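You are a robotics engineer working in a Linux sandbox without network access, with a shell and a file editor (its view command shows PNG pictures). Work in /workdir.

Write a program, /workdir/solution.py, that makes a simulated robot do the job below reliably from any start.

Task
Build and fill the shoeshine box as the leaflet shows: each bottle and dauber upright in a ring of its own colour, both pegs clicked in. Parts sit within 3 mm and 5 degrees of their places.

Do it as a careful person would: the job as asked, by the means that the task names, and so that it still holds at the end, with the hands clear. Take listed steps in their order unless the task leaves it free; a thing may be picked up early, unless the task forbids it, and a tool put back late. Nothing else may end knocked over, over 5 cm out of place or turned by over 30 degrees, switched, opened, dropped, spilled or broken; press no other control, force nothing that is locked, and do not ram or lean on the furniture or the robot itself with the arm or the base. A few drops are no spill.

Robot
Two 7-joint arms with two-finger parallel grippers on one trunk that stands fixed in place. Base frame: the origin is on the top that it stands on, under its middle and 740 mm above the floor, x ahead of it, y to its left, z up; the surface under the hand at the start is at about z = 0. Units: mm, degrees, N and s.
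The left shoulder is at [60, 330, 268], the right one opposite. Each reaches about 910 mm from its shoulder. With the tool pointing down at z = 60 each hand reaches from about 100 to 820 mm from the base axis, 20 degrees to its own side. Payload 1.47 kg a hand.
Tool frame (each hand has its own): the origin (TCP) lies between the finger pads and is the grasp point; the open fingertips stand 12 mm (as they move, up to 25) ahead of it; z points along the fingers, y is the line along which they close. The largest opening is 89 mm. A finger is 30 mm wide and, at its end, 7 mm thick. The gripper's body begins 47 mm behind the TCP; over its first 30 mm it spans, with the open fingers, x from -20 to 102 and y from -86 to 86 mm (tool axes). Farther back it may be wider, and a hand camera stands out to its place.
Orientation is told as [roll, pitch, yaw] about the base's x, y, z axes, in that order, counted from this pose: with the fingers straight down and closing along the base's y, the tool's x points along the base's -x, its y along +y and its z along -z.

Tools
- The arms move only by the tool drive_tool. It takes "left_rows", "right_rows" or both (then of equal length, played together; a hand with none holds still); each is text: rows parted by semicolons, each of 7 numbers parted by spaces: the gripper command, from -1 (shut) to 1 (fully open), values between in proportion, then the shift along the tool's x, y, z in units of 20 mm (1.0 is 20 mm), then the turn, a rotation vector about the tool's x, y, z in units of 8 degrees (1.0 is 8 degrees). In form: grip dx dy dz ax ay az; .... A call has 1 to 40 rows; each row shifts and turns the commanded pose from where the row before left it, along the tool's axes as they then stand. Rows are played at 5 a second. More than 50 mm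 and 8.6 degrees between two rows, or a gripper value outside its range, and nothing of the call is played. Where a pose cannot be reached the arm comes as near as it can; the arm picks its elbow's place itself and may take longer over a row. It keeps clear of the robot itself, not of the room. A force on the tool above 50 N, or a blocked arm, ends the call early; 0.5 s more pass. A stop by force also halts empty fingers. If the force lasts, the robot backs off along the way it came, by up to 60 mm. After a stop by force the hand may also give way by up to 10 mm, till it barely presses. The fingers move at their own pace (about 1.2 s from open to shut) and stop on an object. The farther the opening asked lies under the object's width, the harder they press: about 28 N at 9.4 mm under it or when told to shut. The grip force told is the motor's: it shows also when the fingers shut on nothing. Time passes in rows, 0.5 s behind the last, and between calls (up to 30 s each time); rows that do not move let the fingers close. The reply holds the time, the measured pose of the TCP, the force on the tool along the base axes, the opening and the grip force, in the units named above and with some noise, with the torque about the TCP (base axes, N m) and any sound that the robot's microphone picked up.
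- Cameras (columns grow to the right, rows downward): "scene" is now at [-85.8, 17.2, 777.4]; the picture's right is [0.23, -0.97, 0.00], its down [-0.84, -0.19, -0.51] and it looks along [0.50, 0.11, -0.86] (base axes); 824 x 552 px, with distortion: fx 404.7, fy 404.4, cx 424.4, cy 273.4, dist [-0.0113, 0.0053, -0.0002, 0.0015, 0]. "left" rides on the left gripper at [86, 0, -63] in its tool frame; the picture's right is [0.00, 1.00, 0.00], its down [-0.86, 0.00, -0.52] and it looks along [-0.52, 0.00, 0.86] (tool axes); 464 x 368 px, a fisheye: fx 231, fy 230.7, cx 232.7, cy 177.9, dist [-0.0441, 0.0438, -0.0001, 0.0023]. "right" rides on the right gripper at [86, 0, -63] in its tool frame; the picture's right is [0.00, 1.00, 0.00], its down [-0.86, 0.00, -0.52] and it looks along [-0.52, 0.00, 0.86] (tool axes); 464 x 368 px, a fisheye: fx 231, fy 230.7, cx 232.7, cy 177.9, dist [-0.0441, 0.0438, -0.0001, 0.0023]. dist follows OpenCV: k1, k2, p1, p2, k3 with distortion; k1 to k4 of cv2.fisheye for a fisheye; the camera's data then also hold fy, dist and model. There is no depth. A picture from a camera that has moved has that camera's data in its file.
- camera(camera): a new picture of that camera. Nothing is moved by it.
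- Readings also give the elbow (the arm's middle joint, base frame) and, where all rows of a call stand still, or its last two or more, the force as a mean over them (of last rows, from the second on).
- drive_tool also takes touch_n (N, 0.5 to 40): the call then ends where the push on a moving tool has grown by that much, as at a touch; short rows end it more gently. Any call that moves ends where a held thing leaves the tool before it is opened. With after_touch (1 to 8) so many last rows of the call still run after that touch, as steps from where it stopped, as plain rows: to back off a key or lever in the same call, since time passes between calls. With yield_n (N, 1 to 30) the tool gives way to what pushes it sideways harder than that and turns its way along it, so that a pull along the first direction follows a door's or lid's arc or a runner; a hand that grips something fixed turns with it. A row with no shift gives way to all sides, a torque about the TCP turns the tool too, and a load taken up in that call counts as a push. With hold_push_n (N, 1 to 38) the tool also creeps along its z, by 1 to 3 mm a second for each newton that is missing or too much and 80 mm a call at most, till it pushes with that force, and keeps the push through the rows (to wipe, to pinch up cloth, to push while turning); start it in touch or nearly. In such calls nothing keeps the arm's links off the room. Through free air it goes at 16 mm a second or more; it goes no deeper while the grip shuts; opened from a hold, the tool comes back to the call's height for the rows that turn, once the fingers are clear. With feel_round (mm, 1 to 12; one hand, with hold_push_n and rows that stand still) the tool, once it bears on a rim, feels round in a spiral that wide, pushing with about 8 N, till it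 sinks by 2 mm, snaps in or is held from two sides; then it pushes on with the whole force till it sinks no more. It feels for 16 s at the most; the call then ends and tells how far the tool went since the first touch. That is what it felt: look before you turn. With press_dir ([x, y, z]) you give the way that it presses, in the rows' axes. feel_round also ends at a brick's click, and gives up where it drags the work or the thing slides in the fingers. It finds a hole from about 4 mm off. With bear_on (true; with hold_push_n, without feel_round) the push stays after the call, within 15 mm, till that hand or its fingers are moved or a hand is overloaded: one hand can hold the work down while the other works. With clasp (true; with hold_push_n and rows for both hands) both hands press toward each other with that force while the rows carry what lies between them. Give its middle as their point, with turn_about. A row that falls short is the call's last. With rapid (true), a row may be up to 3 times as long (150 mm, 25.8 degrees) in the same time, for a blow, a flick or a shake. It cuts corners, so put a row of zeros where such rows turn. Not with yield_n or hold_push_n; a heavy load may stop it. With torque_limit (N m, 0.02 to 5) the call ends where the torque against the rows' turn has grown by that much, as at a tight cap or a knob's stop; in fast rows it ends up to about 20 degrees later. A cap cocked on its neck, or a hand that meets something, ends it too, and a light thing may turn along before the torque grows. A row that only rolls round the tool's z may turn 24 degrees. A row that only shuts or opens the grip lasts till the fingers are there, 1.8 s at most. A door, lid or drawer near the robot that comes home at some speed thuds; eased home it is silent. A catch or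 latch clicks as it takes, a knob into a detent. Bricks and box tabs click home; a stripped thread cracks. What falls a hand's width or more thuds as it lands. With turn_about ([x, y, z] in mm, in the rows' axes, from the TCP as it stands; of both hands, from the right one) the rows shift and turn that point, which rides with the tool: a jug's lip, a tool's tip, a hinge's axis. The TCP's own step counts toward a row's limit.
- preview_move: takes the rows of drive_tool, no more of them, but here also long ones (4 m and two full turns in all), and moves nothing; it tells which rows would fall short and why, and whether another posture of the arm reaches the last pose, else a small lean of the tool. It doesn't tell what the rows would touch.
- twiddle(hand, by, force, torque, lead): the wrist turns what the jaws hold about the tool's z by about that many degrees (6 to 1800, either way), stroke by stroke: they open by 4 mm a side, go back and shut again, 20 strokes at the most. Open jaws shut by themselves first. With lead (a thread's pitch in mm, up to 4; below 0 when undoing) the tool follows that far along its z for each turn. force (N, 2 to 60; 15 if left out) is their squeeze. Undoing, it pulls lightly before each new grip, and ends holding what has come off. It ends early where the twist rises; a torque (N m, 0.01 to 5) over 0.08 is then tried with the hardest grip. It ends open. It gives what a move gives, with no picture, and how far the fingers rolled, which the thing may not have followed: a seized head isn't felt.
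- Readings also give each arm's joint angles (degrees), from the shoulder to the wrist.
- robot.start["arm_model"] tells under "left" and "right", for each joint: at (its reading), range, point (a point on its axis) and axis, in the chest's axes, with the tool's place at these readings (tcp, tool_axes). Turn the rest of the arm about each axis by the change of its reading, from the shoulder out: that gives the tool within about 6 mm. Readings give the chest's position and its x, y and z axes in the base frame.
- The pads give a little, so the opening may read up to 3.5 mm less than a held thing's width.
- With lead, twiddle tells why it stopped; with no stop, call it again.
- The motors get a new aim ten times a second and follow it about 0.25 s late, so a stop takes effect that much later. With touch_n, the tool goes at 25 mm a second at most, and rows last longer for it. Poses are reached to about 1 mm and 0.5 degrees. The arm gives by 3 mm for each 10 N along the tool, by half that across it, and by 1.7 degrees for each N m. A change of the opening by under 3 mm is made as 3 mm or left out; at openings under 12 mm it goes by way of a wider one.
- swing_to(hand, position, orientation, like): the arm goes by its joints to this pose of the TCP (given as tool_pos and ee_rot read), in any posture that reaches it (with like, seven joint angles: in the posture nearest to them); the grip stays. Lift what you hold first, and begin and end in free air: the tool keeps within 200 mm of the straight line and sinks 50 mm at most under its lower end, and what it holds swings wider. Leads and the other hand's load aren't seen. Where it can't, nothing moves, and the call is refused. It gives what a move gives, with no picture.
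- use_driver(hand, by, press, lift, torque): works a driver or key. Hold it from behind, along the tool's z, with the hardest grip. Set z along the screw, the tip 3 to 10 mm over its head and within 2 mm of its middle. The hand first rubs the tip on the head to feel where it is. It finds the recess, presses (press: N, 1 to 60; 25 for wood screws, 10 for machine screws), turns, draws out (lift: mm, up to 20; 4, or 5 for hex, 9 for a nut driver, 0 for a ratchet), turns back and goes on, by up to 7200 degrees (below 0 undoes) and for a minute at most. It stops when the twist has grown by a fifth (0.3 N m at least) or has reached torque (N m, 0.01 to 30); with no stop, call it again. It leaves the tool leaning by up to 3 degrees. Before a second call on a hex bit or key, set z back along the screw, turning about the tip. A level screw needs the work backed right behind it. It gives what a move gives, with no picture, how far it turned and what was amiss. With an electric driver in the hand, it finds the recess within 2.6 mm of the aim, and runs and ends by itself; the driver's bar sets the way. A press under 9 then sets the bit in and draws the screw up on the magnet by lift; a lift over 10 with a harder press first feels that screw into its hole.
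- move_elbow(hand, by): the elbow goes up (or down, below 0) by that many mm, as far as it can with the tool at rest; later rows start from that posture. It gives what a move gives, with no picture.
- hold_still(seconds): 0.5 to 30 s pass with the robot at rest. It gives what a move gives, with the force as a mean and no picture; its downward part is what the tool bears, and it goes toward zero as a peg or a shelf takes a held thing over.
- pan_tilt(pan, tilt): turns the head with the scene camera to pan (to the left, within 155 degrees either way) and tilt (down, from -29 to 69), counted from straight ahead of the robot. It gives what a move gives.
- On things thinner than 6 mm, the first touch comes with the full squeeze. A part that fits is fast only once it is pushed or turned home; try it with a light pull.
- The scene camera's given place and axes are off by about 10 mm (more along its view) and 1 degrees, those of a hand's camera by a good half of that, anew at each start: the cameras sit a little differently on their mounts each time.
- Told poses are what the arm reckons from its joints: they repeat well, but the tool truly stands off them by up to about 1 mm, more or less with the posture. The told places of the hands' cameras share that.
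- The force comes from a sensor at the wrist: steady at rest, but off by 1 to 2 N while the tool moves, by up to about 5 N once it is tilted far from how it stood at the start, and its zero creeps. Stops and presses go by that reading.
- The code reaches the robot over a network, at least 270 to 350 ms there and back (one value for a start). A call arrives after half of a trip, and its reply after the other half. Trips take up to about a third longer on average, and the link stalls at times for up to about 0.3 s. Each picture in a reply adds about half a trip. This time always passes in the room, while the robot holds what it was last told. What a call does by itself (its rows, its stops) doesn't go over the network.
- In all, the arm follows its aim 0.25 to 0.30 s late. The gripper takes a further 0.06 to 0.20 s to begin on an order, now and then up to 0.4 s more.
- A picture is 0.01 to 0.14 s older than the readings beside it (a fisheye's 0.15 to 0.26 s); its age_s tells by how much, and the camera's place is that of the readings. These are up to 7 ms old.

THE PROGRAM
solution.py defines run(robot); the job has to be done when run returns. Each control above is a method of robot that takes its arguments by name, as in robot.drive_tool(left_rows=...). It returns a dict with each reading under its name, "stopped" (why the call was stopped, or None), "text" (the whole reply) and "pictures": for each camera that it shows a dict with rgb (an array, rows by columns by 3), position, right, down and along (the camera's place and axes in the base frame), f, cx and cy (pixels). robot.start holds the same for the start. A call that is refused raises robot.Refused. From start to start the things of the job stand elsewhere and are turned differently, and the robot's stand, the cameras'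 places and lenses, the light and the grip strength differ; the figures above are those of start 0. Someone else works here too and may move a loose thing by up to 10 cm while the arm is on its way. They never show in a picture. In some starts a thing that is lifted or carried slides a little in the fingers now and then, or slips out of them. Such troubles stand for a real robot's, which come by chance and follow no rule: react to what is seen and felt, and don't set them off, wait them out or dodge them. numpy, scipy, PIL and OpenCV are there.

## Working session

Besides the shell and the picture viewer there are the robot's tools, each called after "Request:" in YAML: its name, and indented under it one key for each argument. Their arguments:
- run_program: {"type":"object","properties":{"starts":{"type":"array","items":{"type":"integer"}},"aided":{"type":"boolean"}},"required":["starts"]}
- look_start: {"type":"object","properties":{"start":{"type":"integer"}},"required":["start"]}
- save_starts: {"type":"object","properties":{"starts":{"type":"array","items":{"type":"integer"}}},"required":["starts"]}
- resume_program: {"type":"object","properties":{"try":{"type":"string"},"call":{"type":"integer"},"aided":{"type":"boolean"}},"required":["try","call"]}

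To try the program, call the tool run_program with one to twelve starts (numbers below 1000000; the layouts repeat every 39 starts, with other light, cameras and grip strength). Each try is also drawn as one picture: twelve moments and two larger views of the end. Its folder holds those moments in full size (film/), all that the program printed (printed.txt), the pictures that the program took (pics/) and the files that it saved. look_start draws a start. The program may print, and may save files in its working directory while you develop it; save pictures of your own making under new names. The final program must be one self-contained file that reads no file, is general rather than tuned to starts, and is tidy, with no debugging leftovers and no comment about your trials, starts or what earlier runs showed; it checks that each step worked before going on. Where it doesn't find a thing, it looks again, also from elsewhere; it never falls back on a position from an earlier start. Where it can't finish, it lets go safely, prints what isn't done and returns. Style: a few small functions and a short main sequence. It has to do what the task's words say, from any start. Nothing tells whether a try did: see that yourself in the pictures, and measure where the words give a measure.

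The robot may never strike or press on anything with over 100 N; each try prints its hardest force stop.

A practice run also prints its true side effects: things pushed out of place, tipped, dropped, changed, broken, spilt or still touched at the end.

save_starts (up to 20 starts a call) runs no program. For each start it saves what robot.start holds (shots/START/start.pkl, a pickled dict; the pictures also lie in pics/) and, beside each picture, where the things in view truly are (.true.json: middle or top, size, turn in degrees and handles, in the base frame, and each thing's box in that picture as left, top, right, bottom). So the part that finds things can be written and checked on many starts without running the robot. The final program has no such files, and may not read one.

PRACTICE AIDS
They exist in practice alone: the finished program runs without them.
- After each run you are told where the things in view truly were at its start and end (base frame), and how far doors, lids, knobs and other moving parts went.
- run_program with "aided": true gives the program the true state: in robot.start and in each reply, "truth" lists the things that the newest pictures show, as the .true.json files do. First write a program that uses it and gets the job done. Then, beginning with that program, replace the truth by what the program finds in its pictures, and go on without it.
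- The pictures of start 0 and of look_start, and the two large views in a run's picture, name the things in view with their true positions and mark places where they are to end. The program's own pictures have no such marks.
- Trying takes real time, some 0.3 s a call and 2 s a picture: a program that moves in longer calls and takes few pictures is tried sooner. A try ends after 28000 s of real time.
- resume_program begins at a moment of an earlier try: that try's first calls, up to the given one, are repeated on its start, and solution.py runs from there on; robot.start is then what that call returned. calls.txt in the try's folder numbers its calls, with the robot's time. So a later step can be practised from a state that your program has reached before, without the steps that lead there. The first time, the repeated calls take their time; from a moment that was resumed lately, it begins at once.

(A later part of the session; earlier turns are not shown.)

View /workdir/v/a.png

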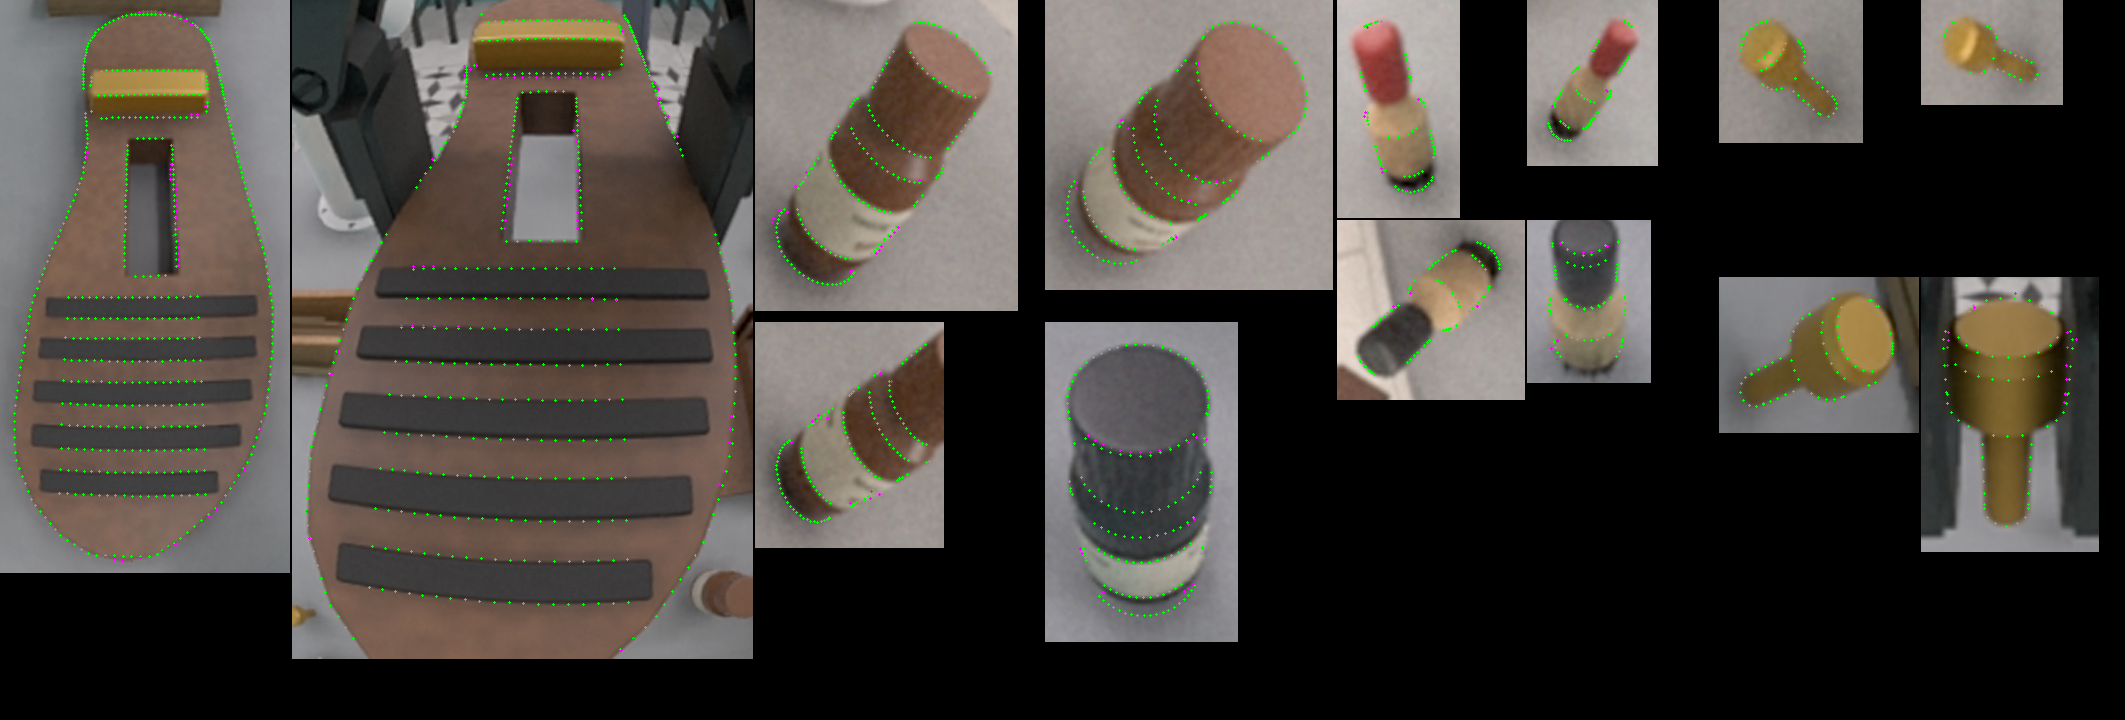

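```bash
cd /workdir && ls && ls dev runs && cat dev/base.py dev/t.py truth.py
```

```text
dev
pics
runs
shots
solution.py
start0
truth.py
v
dev:
base.py
cams8.pkl
d8.py
ef.py
lay.py
m1.py
m2.py
m3.py
m4.py
m5.py
models.py
mv.py
t.py

runs:
002_start1
004_start2
005_start2
006_start19
007_start33
008_start24
import numpy as np, cv2
from scipy.spatial.transform import Rotation as Rot
DOWN=np.diag([-1.,1.,-1.])
def ori(roll=0,pitch=0,yaw=0): return Rot.from_euler('xyz',[roll,pitch,yaw],degrees=True).as_matrix()@DOWN
def rpy(R): return Rot.from_matrix(R@DOWN).as_euler('xyz',degrees=True)
def cam_R(p): return np.array([p['right'],p['down'],p['along']],float)
def project(p,X):
    X=np.asarray(X,float); q=(X-np.asarray(p['position']))@cam_R(p).T
    d=p['dist']
    if p['model']=='fisheye':
        r=np.hypot(q[...,0],q[...,1])+1e-9; t=np.arctan2(r,q[...,2]); t2=t*t
        s=t*(1+t2*(d[0]+t2*(d[1]+t2*(d[2]+t2*d[3]))))/r
        x,y=q[...,0]*s,q[...,1]*s
    else:
        a,b=q[...,0]/q[...,2],q[...,1]/q[...,2]; r2=a*a+b*b; k=1+r2*(d[0]+r2*(d[1]+r2*d[4]))
        x=a*k+2*d[2]*a*b+d[3]*(r2+2*a*a); y=b*k+d[2]*(r2+2*b*b)+2*d[3]*a*b
    return np.stack([x*p['f']+p['cx'],y*p['fy']+p['cy']],-1)
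def rays(p,uv):
    uv=np.asarray(uv,float).reshape(-1,1,2); K=np.array([[p['f'],0,p['cx']],[0,p['fy'],p['cy']],[0,0,1]])
    d=np.array(p['dist'],float)
    n=(cv2.fisheye.undistortPoints(uv,K,d) if p['model']=='fisheye' else cv2.undistortPoints(uv,K,d)).reshape(-1,2)
    v=np.c_[n,np.ones(len(n))]@cam_R(p)
    return v/np.linalg.norm(v,axis=1,keepdims=True)
def on_plane(p,uv,z):
    v=rays(p,uv); o=np.asarray(p['position'],float)
    return o+v*((z-o[2])/v[:,2])[:,None]
import sys,pickle; sys.path.insert(0,'/workdir/dev'); sys.path.insert(0,'/workdir')
from base import *
from truth import things
def start(i): return pickle.load(open(f'/workdir/shots/{i}/start.pkl','rb'))
import json,glob
def pic(f):
    p=json.load(open(f.replace('.png','.json'))); p['rgb']=cv2.imread(f)[...,::-1].copy(); return p
def tri(obs):
    A=np.zeros((3,3)); b=np.zeros(3)
    for p,uv in obs:
        v=rays(p,[uv])[0]; M=np.eye(3)-np.outer(v,v); A+=M; b+=M@np.array(p['position'])
    X=np.linalg.solve(A,b); return X,[np.round(project(p,X)-uv,1) for p,uv in obs]
def save(name,rgb): cv2.imwrite('/workdir/v/'+name+'.png',np.ascontiguousarray(rgb[...,::-1]))
def grid(ims,n):
    h=max(i.shape[0] for i in ims); w=max(i.shape[1] for i in ims)
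    ims=[np.pad(i,((0,h-i.shape[0]+2),(0,w-i.shape[1]+2),(0,0))) for i in ims]
    while len(ims)%n: ims.append(np.zeros_like(ims[0]))
    return np.vstack([np.hstack(ims[k:k+n]) for k in range(0,len(ims),n)])
def ortho(p,o,u,v,w,h,s=2.):
    a,b=np.meshgrid((np.arange(int(w*s))+.5)/s-w/2,(np.arange(int(h*s))+.5)/s-h/2)
    X=np.asarray(o,float)+a[...,None]*np.asarray(u,float)+b[...,None]*np.asarray(v,float)
    m=project(p,X).astype(np.float32)
    return cv2.remap(p['rgb'],m[...,0],m[...,1],cv2.INTER_CUBIC)
import json,glob
def things(i):
    out=[]
    for c in ('scene','left','right'):
        for t in json.load(open(f'/workdir/shots/{i}/pics/000_{c}.true.json'))['things']:
            if not any(o['name']==t['name'] and o['centre']==t['centre'] for o in out): out.append(t)
    return out
```

```bash
cd /workdir && cat dev/mv.py dev/ef.py dev/models.py
```

```text
BASE={'left':np.array([60,330,0.]),'right':np.array([60,-330,0.])}
CAM=np.array([86,0,-63.]); ALONG=np.array([-.5176,0,.8556])
def rz(a): return Rot.from_euler('z',a,degrees=True).as_matrix()
def rv(v): return Rot.from_rotvec(v,degrees=True).as_matrix()
def polar(h,p,R):
    d=p-BASE[h]; az=np.degrees(np.arctan2(d[1],d[0])); Q=rz(-az)@R
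    ax=np.cross([0,0,-1.],Q[:,2]); s=np.linalg.norm(ax); lean=ax/(s+1e-12)*np.degrees(np.arctan2(s,-Q[2,2]))
    x=(rv(-lean)@Q)[:,0]
    return np.array([np.hypot(d[0],d[1]),az,d[2],np.degrees(np.arctan2(x[1],x[0])),lean[0],lean[1]])
def unpolar(h,c):
    return BASE[h]+rz(c[1])@[c[0],0,c[2]], rz(c[1])@rv([c[4],c[5],0])@ori(0,0,180+c[3])
def fk(m,q):
    R=np.eye(3); t=np.zeros(3); P=[];A=[]
    for p,a,d in zip(np.array(m['point']),np.array(m['axis']),np.radians(np.array(q)-m['at'])):
        P.append(R@p+t); A.append(R@a)
        Q=Rot.from_rotvec(a/np.linalg.norm(a)*d).as_matrix(); t=t+R@(p-Q@p); R=R@Q
    return R@m['tcp']+t+[0,0,268], R@np.array(m['tool_axes']).T, np.array(P)+[0,0,268],np.array(A)
def ik(m,h,p,R):
    c=polar(h,p,R); s=-1 if h=='left' else 1
    q=np.array([s*c[1],-10,0,120,0,70,-s*c[3]]); free=[0,1,3,4,5,6]
    for _ in range(40):
        t,Q,P,A=fk(m,q); e=np.r_[p-t,200*Rot.from_matrix(R@Q.T).as_rotvec()]
        if np.abs(e).max()<.05: break
        J=np.c_[np.cross(A,t-P),200*A].T[:,free]
        d=np.degrees(np.linalg.solve(J.T@J+100*np.eye(6),J.T@e)); q[free]+=d*min(1,20/np.abs(d).max())
    return q,np.abs(e).max()
class Hand:
    def __init__(s,robot,name):
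        s.r=robot; s.n=name; s.grip=1.0; s.last=robot.start; s.sync(); s.model=robot.start.get('arm_model',{}).get(name)
    @property
    def p(s): return np.array(s.last[s.n+'_tool_pos'],float)
    @property
    def R(s): return ori(*s.last[s.n+'_ee_rot'])
    @property
    def F(s): return np.array(s.last[s.n+'_wrist_force'],float)
    @property
    def q(s): return s.last[s.n+'_joint angles']
    def sync(s): s.cp,s.cR=s.p,s.R
    def play(s,poses,**k):
        for i in range(0,len(poses),40):
            rows=[]
            for p,R in poses[i:i+40]:
                rows.append([s.grip,*(s.cR.T@(p-s.cp)/20),*(Rot.from_matrix(s.cR.T@R).as_rotvec(degrees=True)/8)]); s.cp,s.cR=np.array(p,float),R
            s.last=s.r.drive_tool(**{s.n+'_rows':'; '.join(' '.join('%.5f'%v for v in r) for r in rows)},**k)
            if s.last['stopped']: print('STOPPED',s.last['stopped']); s.sync(); break
        return s.last
    def line(s,p,R=None,step=40,rest=0,**k):
        R=s.cR if R is None else R; p=np.array(p,float)
        w=Rot.from_matrix(s.cR.T@R).as_rotvec(degrees=True)
        n=int(max(1,np.ceil(np.linalg.norm(p-s.cp)/step),np.ceil(np.linalg.norm(w)/8)))
        return s.play([(s.cp+(p-s.cp)*i/n,s.cR@rv(w*i/n)) for i in range(1,n+1)]+[(p,R)]*rest,**k)
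    def go(s,p,R=None,step=40,rest=2):
        R=s.cR if R is None else R; p=np.array(p,float)
        a,b=polar(s.n,s.cp,s.cR),polar(s.n,p,R); d=b-a
        n=int(np.ceil(max(1,np.linalg.norm([d[0],d[2],np.radians(d[1])*max(a[0],b[0])])/step,(abs(d[1]+d[3])+np.hypot(d[4],d[5])+abs(d[1])*np.radians(max(np.hypot(*a[4:]),np.hypot(*b[4:]))))/8,abs(d[3])/16)))
        return s.play([unpolar(s.n,a+d*i/n) for i in range(1,n+1)]+[(p,R)]*rest)
    def swing(s,p,R):
        q,e=ik(s.model,s.n,np.array(p,float),R)
        s.last=s.r.swing_to(hand=s.n,position=[float(v) for v in p],orientation=[float(v) for v in rpy(R)],like=[float(v) for v in q]); s.sync()
        print('swing',np.round(q),round(e,2),s.q)
    def fingers(s,w):
        s.grip=float(np.clip(w/44.5-1,-1,1)); return s.play([(s.cp,s.cR)])
    def look(s): return s.r.camera(camera=s.n)['pictures'][s.n]
    def view(s,X,d,R):
        s.go(np.array(X)-R@ALONG*d-R@CAM,R,rest=3); 
        print('view',np.round(s.p-s.cp,1),np.round(rpy(s.R@s.cR.T@DOWN),1),np.round(s.q))
        return s.look()
def aim(az,pitch=0):
    "tool with the camera on the side az, leaning by pitch toward the camera's side"
    return rz(az)@rv([0,pitch,0])@ori(0,0,180)
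from t import *
from scipy.spatial import ConvexHull
from scipy.optimize import least_squares
np.set_printoptions(precision=2,suppress=True,linewidth=160)
GAMMA=[1.3]
def rz(a): return Rot.from_euler('z',a,degrees=True).as_matrix()
def rv(v): return Rot.from_rotvec(v,degrees=True).as_matrix()
def prism(poly,axis,lo,hi):
    poly=np.array(poly,float); return np.array([np.insert(poly,axis,v,1) for v in (lo,hi)])
def box(x0,x1,y0,y1,z0,z1): return prism([(x0,y0),(x1,y0),(x1,y1),(x0,y1)],2,z0,z1)
def mirror(solids,axis):
    s=np.ones(3); s[axis]=-1; return solids+[v*s for v in solids]
def planes(v): return np.unique(ConvexHull(v.reshape(-1,3)).equations.round(6),axis=0)
def inside(pl,X,m=0): return np.any([(X@p[:,:3].T+p[:,3]<m).all(-1) for p in pl],0)
def blocked(pl,X,eye,shrink=.25):
    out=np.zeros(len(X),bool)
    for p in pl:
        a=X@p[:,:3].T+p[:,3]+shrink; b=p[:,:3]@eye+p[:,3]+shrink
        with np.errstate(all='ignore'): t=a/(a-b)
        lo=np.where((a>0)&(b<=0),t,0).max(1); hi=np.where((a<=0)&(b>0),t,1).min(1)
        out|=(lo<hi)&~((a>0)&(b>0)).any(1)
    return out
class Model:
    """fn(d)->dict(solids,circles,lathes,lines); sample topology frozen at construction"""
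    def __init__(s,fn,d,step=3.):
        s.fn=fn; s.d=dict(d); g=fn(d); s.n=[max(1,int(np.linalg.norm(b-a)/step)) for a,b in s.segs(g)]
        s.nc=[max(12,int(2*np.pi*c[3]/step)) for c in s.circs(g)]
        X,T=s.fixed(g); pl=s.planes(d)
        u=np.cross(T,[.31,.53,.79]); u/=np.linalg.norm(u,axis=1)[:,None]; w=np.cross(T,u)
        k=sum(inside(pl,X+.2*(np.cos(a)*u+np.sin(a)*w)).astype(int) for a in np.arange(36)*np.pi/18+.01)
        s.keep=(np.abs(k-18)>2)&(k<35); s.keep[sum(s.n)-sum(s.n[len(s.n)-len(g.get('lines',[])):]):]=True
    def planes(s,d):
        g=s.fn(d); pl=[planes(v) for v in g.get('solids',[])+g.get('hidden',[])]
        a=np.arange(16)*np.pi/8
        for x,y,prof in g.get('lathes',[]):
            for (r0,z0),(r1,z1) in zip(prof,prof[1:]):
                if z1>z0: pl.append(planes(np.array([np.c_[x+r*np.cos(a),y+r*np.sin(a),z+0*a] for r,z in((r0,z0),(r1,z1))])))
        return pl
    def segs(s,g):
        o=[]
        for v in g.get('solids',[]):
            n=v.shape[1]
            for i in range(n): o+=[(v[0,i],v[0,(i+1)%n]),(v[1,i],v[1,(i+1)%n]),(v[0,i],v[1,i])]
        return o+[(np.array(a,float),np.array(b,float)) for a,b in g.get('lines',[])]
    def circs(s,g): return g.get('circles',[])+[(x,y,z,r) for x,y,prof in g.get('lathes',[]) for r,z in prof]
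    def fixed(s,g):
        X=[];T=[]
        for (a,b),n in zip(s.segs(g),s.n):
            X.append(a+(b-a)*((np.arange(n)+.5)/n)[:,None]); T.append(np.tile((b-a)/np.linalg.norm(b-a),(n,1)))
        for (x,y,z,r),n in zip(s.circs(g),s.nc):
            a=np.arange(n)*2*np.pi/n; X.append(np.c_[x+r*np.cos(a),y+r*np.sin(a),z+0*a]); T.append(np.c_[-np.sin(a),np.cos(a),0*a])
        return np.vstack(X),np.vstack(T)
    def samples(s,d,eye):
        g=s.fn(d); X,T=s.fixed(g); X,T=[X[s.keep]],[T[s.keep]]
        for (x,y,prof),(_,_,p0) in zip(g.get('lathes',[]),s.fn(s.d).get('lathes',[])):
            e=eye-[x,y,0]; D=np.hypot(e[0],e[1]); az=np.arctan2(e[1],e[0])
            for (r0,z0),(r1,z1),(q0,q1) in zip(prof,prof[1:],zip(p0,p0[1:])):
                n=int((q1[1]-q0[1])/2.5)
                if n<1: continue
                c=np.clip((r0+(r1-r0)/(z1-z0)*(e[2]-z0))/D,-1,1); f=((np.arange(n)+.5)/n)[:,None]
                for a in (az+np.arccos(c),az-np.arccos(c)):
                    A,B=[np.array([x+r*np.cos(a),y+r*np.sin(a),z]) for r,z in((r0,z0),(r1,z1))]
                    X.append(A+(B-A)*f); T.append(np.tile((B-A)/np.linalg.norm(B-A),(n,1)))
        return np.vstack(X),np.vstack(T)
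def corrected(p,c):
    q=dict(p); M=cam_R(p); U,_,V=np.linalg.svd(M); M=U@V
    q['position']=np.array(p['position'])+M.T@c[:3]; M=(M.T@rv(c[3:6])).T
    q['right'],q['down'],q['along']=M
    if len(c)>6:
        q['f']=p['f']*(1+c[6]/100); q['fy']=p['fy']*(1+c[6]/100); q['cx']=p['cx']+c[7]; q['cy']=p['cy']+c[8]; q['dist']=np.array(p['dist'])+[c[9]/100,0,0,0]+([0] if 0 else 0)
    return q
def finger_mask(p):
    if p['model']!='fisheye': return np.ones(p['rgb'].shape[:2],bool)
    m=np.ones((368,464),np.uint8); 
    cv2.fillPoly(m,[np.array([(0,367),(0,300),(60,270),(108,212),(160,212),(168,255),(130,322),(340,322),(300,255),(308,212),(360,212),(405,270),(463,300),(463,367)])],0)
    v,u=np.mgrid[:368,:464]; return (m>0)&(np.hypot(u-p['cx'],v-p['cy'])<238)
def measure(p,X,T,pl_local,R,t,reach,others=(),mask=None,thr=2.5):
    """X,T local; returns idx, measured uv, normal, strength"""
    eye=R.T@(np.array(p['position'])-t); W=X@R.T+t
    uv=project(p,W); d=project(p,W+T@R.T*.5)-uv; ln=np.linalg.norm(d,axis=1); d/=ln[:,None]+1e-9; n=np.c_[-d[:,1],d[:,0]]
    H,Wd=p['rgb'].shape[:2]; ok=(uv>4).all(1)&(uv[:,0]<Wd-5)&(uv[:,1]<H-5)&((W-p['position'])@np.array(p['along'])>10)
    ok&=~blocked(pl_local,X,eye)
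    for pl,Ro,to in others: ok&=~blocked(pl,(W-to)@Ro,Ro.T@(np.array(p['position'])-to))
    i=np.flatnonzero(ok); mask=finger_mask(p) if mask is None else mask
    i=i[mask[uv[i,1].astype(int),uv[i,0].astype(int)]]
    if not len(i): return i,uv[i],n[i],np.zeros(0),uv[i]
    D=uv[i][:,None]-uv[i][None]; dn=np.abs((D*n[i][:,None]).sum(2)); dt=np.abs((D*d[i][:,None]).sum(2))
    lone=~((dn>.5)&(dn<3.2)&(dt<2.2)).any(1); i=i[lone&(ln[i]>.12*np.median(ln[i]))]
    if not len(i): return i,uv[i],n[i],np.zeros(0),uv[i]
    s=np.arange(-reach-2,reach+2.01,.5); img=(p['rgb'].astype(np.float32)/255)**GAMMA[0]
    prof=0
    for o in (-1.2,0,1.2):
        g=(uv[i,None]+s[None,:,None]*n[i,None]+o*d[i,None]).astype(np.float32)
        prof=prof+cv2.remap(img,g[...,0],g[...,1],cv2.INTER_CUBIC,borderMode=cv2.BORDER_REPLICATE)/3
    prof=prof*255/GAMMA[0]/(prof.mean((1,2),keepdims=True)+1e-3)**(1-1/GAMMA[0])
    G=np.linalg.norm(prof[:,4:]-prof[:,:-4]+prof[:,3:-1]-prof[:,1:-3],axis=2)/3/np.sqrt(3); s=s[2:-2]
    pk=(G[:,1:-1]>=G[:,:-2])&(G[:,1:-1]>G[:,2:]); sc=np.where(pk,np.sqrt(G[:,1:-1])*np.exp(-.5*(s[1:-1]/(.8*reach))**2),0)
    k=sc.argmax(1)+1; r=np.arange(len(i)); a,b,c=G[r,k-1],G[r,k],G[r,k+1]
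    off=s[k]+.25*(a-c)/(a-2*b+c-1e-9); good=(sc.max(1)>0)&(b>thr*2)
    return i[good],(uv[i]+off[:,None]*n[i])[good],n[i][good],b[good],uv[i]
def pose_of(x): return rv([x[3],x[4],0])@rz(x[5]),np.array(x[:3])
def bundle(pics,objs,cams,free_d,reaches=(8,5,3,2,2),intr=False,pic_sigma=(.4,.06),verbose=True,cam_sigma=1.,skip=()):
    """pics: list of (camname,pic,[obj keys]); objs: key->dict(model,x(6),free(list)); cams name->c"""
    models=list({id(o['model']):o['model'] for o in objs.values()}.values()); dd={id(m):dict(getattr(m,'cur',m.d)) for m in models}
    pe=np.zeros((len(pics),6)); nc=10 if intr else 6
    for k in cams: cams[k]=np.r_[cams[k],np.zeros(10)][:nc]
    slots=[(o['x'],j) for o in objs.values() for j in o['free']]+[(c,j) for c in cams.values() for j in range(nc)]+[(pe[i],j) for i in range(len(pics)) for j in range(6)]+[(dd[id(m)],k) for m in models for k in m.d if k in free_d]
    def cam(i): return corrected(corrected(pics[i][1],cams[pics[i][0]]),pe[i])
    for reach in reaches:
        pls={id(m):m.planes(dd[id(m)]) for m in models}; obs=[]
        for i,(cn,p,keys) in enumerate(pics):
            q=cam(i)
            for k in keys:
                o=objs[k]; m=o['model']; R,t=pose_of(o['x']); eye=R.T@(q['position']-t); X,T=m.samples(dd[id(m)],eye)
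                oth=[(pls[id(objs[j]['model'])],*pose_of(objs[j]['x'])) for j in keys if j!=k]
                idx,uv,n,g,allv=measure(q,X,T,pls[id(m)],R,t,reach,oth,p.get('mask'))
                if len(idx): obs.append((i,k,idx,uv,n,np.clip(g/15,0,1),eye,allv))
        def one(ob,cache):
            i,k,idx,uv,n,w,eye,_=ob; o=objs[k]; m=o['model']; R,t=pose_of(o['x'])
            key=(id(m),i if m.fn(m.d).get('lathes') else 0,k)
            if key not in cache: cache[key]=m.samples(dd[id(m)],eye)[0]
            return ((project(cam(i),cache[key][idx]@R.T+t)-uv)*n).sum(1)
        for it in range(2):
            c0={}; r0=[one(ob,c0) for ob in obs]; st=np.cumsum([0]+[len(r) for r in r0]); J=np.zeros((st[-1],len(slots)),np.float32)
            for j,(a,b) in enumerate(slots):
                a[b]+=.01; isd=isinstance(a,dict); cache={} if isd else c0
                for u,ob in enumerate(obs):
                    if a is objs[ob[1]]['x'] or a is cams[pics[ob[0]][0]] or (not isd and a.base is pe and np.shares_memory(a,pe[ob[0]])) or a is dd[id(objs[ob[1]]['model'])]:
                        J[st[u]:st[u+1],j]=(one(ob,cache)-r0[u])/.01
                a[b]-=.01
            r=np.concatenate(r0); w0=np.concatenate([ob[5] for ob in obs])**2/.6**2
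            lam=np.zeros(len(slots)); cur=np.zeros(len(slots))
            for j,(a,b) in enumerate(slots):
                if isinstance(a,dict): lam[j]=1/2.**2
                elif a.base is pe: lam[j]=1/pic_sigma[b//3]**2; cur[j]=a[b]
                elif any(a is c for c in cams.values()): lam[j]=1/(cam_sigma*[5,5,5,1,1,1,1,3,3,1][b])**2; cur[j]=a[b] if cam_sigma>=1 else 0
                else: lam[j]=1e-3
            dx=np.zeros(len(slots))
            for _ in range(5):
                e=r+J@dx; w=w0/(1+(e/(.2*reach))**2); H=(J.T*w)@J+np.diag(lam); dx=-np.linalg.solve(H,(J.T*w)@r+lam*cur)
            for (a,b),v in zip(slots,dx): a[b]+=v
        if verbose: print('reach',reach,'n',len(r),'mad %.3f'%(1.48*np.median(np.abs(r+J@dx))))
    sd=np.sqrt(np.diag(np.linalg.inv(H)))
    for m in models: m.cur=dd[id(m)]
    if verbose:
        for k,c in cams.items(): print(k,c)
        for k,o in objs.items(): print(k,o['x'])
        print(' '.join('%s=%.2f(%.2f)'%(b,a[b],s) for (a,b),s in zip(slots,sd) if isinstance(a,dict)))
        print('pic err rms',np.sqrt((pe**2).mean(0)))
    def draw(i,s=3,crop=True):
        im=cv2.resize(pics[i][1]['rgb'],None,fx=s,fy=s,interpolation=cv2.INTER_CUBIC); A=[]
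        im=(255*(im/255.)**.7).astype(np.uint8)
        for ob in obs:
            if ob[0]==i:
                for u in ob[7]: cv2.circle(im,tuple(((u+.5)*s-.5).round().astype(int)),1,(0,255,0),-1); A.append(u)
                for u,e in zip(ob[3],one(ob,{})):
                    if abs(e)>.6: cv2.circle(im,tuple(((u+.5)*s-.5).round().astype(int)),1,(255,0,255),-1)
        if crop and A:
            lo=np.maximum((np.min(A,0)-8)*s,0).astype(int); hi=((np.max(A,0)+8)*s).astype(int); im=im[lo[1]:hi[1],lo[0]:hi[0]]
        return im[::-1,::-1]
    return draw,pe
from ef import *
FD=dict(L=142,W=80,fz=12,xi=126,zs=65,yt=35.7,H=150,yn=20.6,zn=136,xr=116,zr=62,y1=72.8,y2=63.2,y3=57.2,zl=37,xl=116,hx=134,hr=4.3,y0=78.8)
def frame(d):
    g=type('D',(),d); ym=g.W+(g.yt-g.W)*(g.zn-g.zs)/(g.H-g.zs)
    end=[prism([(-g.W,0),(g.W,0),(g.W,g.zs),(ym,g.zn),(-ym,g.zn),(-g.W,g.zs)],0,g.xi,g.L),box(g.xl,g.xi,-g.y3,g.y3,g.fz,g.zl)]
    end+=mirror([prism([(g.yn,g.zn),(ym,g.zn),(g.yt,g.H),(g.yn,g.H)],0,g.xi,g.L),box(g.xr,g.xi,g.y1,g.y0,g.fz,g.zr),box(g.xr,g.xi,g.y3,g.y2,g.fz,g.zr)],1)
    return dict(solids=mirror(end,0)+[box(-g.xi,g.xi,-g.W,g.W,0,g.fz)],circles=[(s*g.hx,0,g.zn,g.hr) for s in(1,-1)])
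BD=dict(L=148,W=20,z0=10,z1=24,tx=25,ty=7,H=38,l0=109,l1=125,ly=16,hx=134,hr=4.3)
def bar(d):
    g=type('D',(),d)
    return dict(solids=[box(-g.L,g.L,-g.W,g.W,g.z0,g.z1),box(-g.tx,g.tx,-g.ty,g.ty,g.z1,g.H)]+mirror([box(g.l0,g.l1,-g.ly,g.ly,0,g.z0)],0),circles=[(s*g.hx,0,z,g.hr) for s in(1,-1) for z in (g.z0,g.z1)])
PD=dict(L=125,W=55.5,T=8,xa=28,xb=84,yb=26,ys=-30,rb=19.5,rs=13.5,Rb0=20.5,Rb1=25.5,Rs0=14.5,Rs1=19.5,kr=8,H=32,kz=16,nr=6)
def plate(d):
    g=type('D',(),d)
    return dict(solids=[box(-g.L,g.L,-g.W,g.W,0,g.T)],circles=[(x,y,g.T,r) for x in(-g.xb,-g.xa,g.xa,g.xb) for y,r in((g.yb,g.Rb1),(g.ys,g.Rs1))],lathes=[(0,0,[(g.nr,g.T),(g.nr,g.kz),(g.kr,g.kz+.01),(g.kr,g.H)])])
PD.update(xa=29,xb=87,yb=27,ys=-35,Rb1=25,Rs1=18.7,ky=-6,rb=19,rs=13,nr=5)
def plate(d):
    g=type('D',(),d)
    return dict(solids=[box(-g.L,g.L,-g.W,g.W,0,g.T)],circles=[(x,y,g.T,r) for x in(-g.xb,-g.xa,g.xa,g.xb) for y,r in((g.yb,g.Rb1),(g.ys,g.Rs1))],lathes=[(0,g.ky,[(g.nr,g.T),(g.nr,g.kz),(g.kr,g.kz+.01),(g.kr,g.H)])])
XS=[-105,-103,-98,-90,-80,-65,-45,-25,-10,5,20,35,50,65,78,90,99,104]
RD=dict(T=16,sx=25.6,sy=7.6,g0=-53,g1=-39,gy=21,H=27,r0=41,rp=12.1,rw=2.7,rz=17.5,**{'w%d'%i:w for i,w in enumerate([2,9,17,23,26.5,27,26,24.3,24,26,30,34,35.5,34,29,21,12,3])})
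def rest(d):
    g=type('D',(),d); w=[d['w%d'%i] for i in range(len(XS))]
    S=[prism([(XS[i],-w[i]),(XS[i+1],-w[i+1]),(XS[i+1],w[i+1]),(XS[i],w[i])],2,0,g.T) for i in range(len(XS)-1)]
    lines=[((-g.sx,s*g.sy,g.T),(g.sx,s*g.sy,g.T)) for s in(1,-1)]+[((s*g.sx,-g.sy,g.T),(s*g.sx,g.sy,g.T)) for s in(1,-1)]
    lines+=[((g.r0+g.rp*k+s*g.rw,-18,g.rz),(g.r0+g.rp*k+s*g.rw,18,g.rz)) for k in range(5) for s in(1,-1)]
    return dict(solids=S+[box(g.g0,g.g1,-g.gy,g.gy,g.T,g.H)],lines=lines)
GD=dict(rs=3.9,z0=25,r=9,z1=37,rt=7,H=41)
def peg(d):
    g=type('D',(),d); return dict(lathes=[(0,0,[(g.rs,1),(g.rs,g.z0),(g.r,g.z0+.01),(g.r,g.z1),(g.rt,g.H)])])
TD=dict(r=18,z0=55,rn=14,z1=64,H=87)
def bottle(d):
    g=type('D',(),d); return dict(lathes=[(0,0,[(g.r,1),(g.r,g.z0),(g.rn,g.z1),(g.rn,g.H)])])
UD=dict(rb=10,zb=12,r=12,z0=40,rn=6,z1=52,rh=8,z2=84,H=86,rt=6)
def dauber(d):
    g=type('D',(),d); return dict(lathes=[(0,0,[(g.rb,1),(g.rb,g.zb),(g.r,g.zb+.01),(g.r,g.z0),(g.rn,g.z1),(g.rh,g.z1+.01),(g.rh,g.z2),(g.rt,g.H)])])
XS=[-103,-98,-90,-80,-65,-45,-25,-10,5,20,35,50,65,78,90,99,103]
UP=[8,16.5,22.8,26,27,27.6,28.6,29.8,31.8,33.8,34.4,32.8,30,25,17,7.4,0]; LO=[10,18.5,24,27,27,24.6,22.8,23.2,26.2,30.6,34.2,35.6,36.4,35.4,30.4,22.4,14]
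RD=dict(T=15.8,sx=25.6,sy=7.6,g0=-48.7,g1=-35.6,gy=20.1,gl=20.1,H=27,r0=36,rp=11.9,rw=2.85,rz=17.8,**{'u%d'%i:w for i,w in enumerate(UP)},**{'l%d'%i:w for i,w in enumerate(LO)})
def rest(d):
    g=type('D',(),d); u=[d['u%d'%i] for i in range(len(XS))]; w=[d['l%d'%i] for i in range(len(XS))]
    S=[prism([(XS[i],-w[i]),(XS[i+1],-w[i+1]),(XS[i+1],u[i+1]),(XS[i],u[i])],2,0,g.T) for i in range(len(XS)-1)]
    lines=[((-g.sx,s*g.sy,g.T),(g.sx,s*g.sy,g.T)) for s in(1,-1)]+[((s*g.sx,-g.sy,g.T),(s*g.sx,g.sy,g.T)) for s in(1,-1)]
    lines+=[((g.r0+g.rp*k+s*g.rw,-24,g.rz),(g.r0+g.rp*k+s*g.rw,14,g.rz)) for k in range(5) for s in(1,-1)]
    return dict(solids=S+[box(g.g0,g.g1,-g.gl,g.gy,g.T,g.H)],lines=lines)
TD=dict(r=18,z0=54,rn=14.8,z1=62,H=87,la=13,lb=40)
def bottle(d):
    g=type('D',(),d); return dict(lathes=[(0,0,[(g.r,1),(g.r,g.la),(g.r,g.lb),(g.r,g.z0),(g.rn,g.z1),(g.rn,g.H)])])
UD=dict(rb=10.5,zb=12,r=12,z0=38,rn=7,z1=52,rh=8.3,z2=83,H=86,rt=6)
def dauber(d):
    g=type('D',(),d); return dict(lathes=[(0,0,[(g.rb,1),(g.rb,g.zb),(g.r,g.zb+.01),(g.r,g.z0),(g.rn,g.z1),(g.rh,g.z1+4),(g.rh,g.z2),(g.rt,g.H)])])
```

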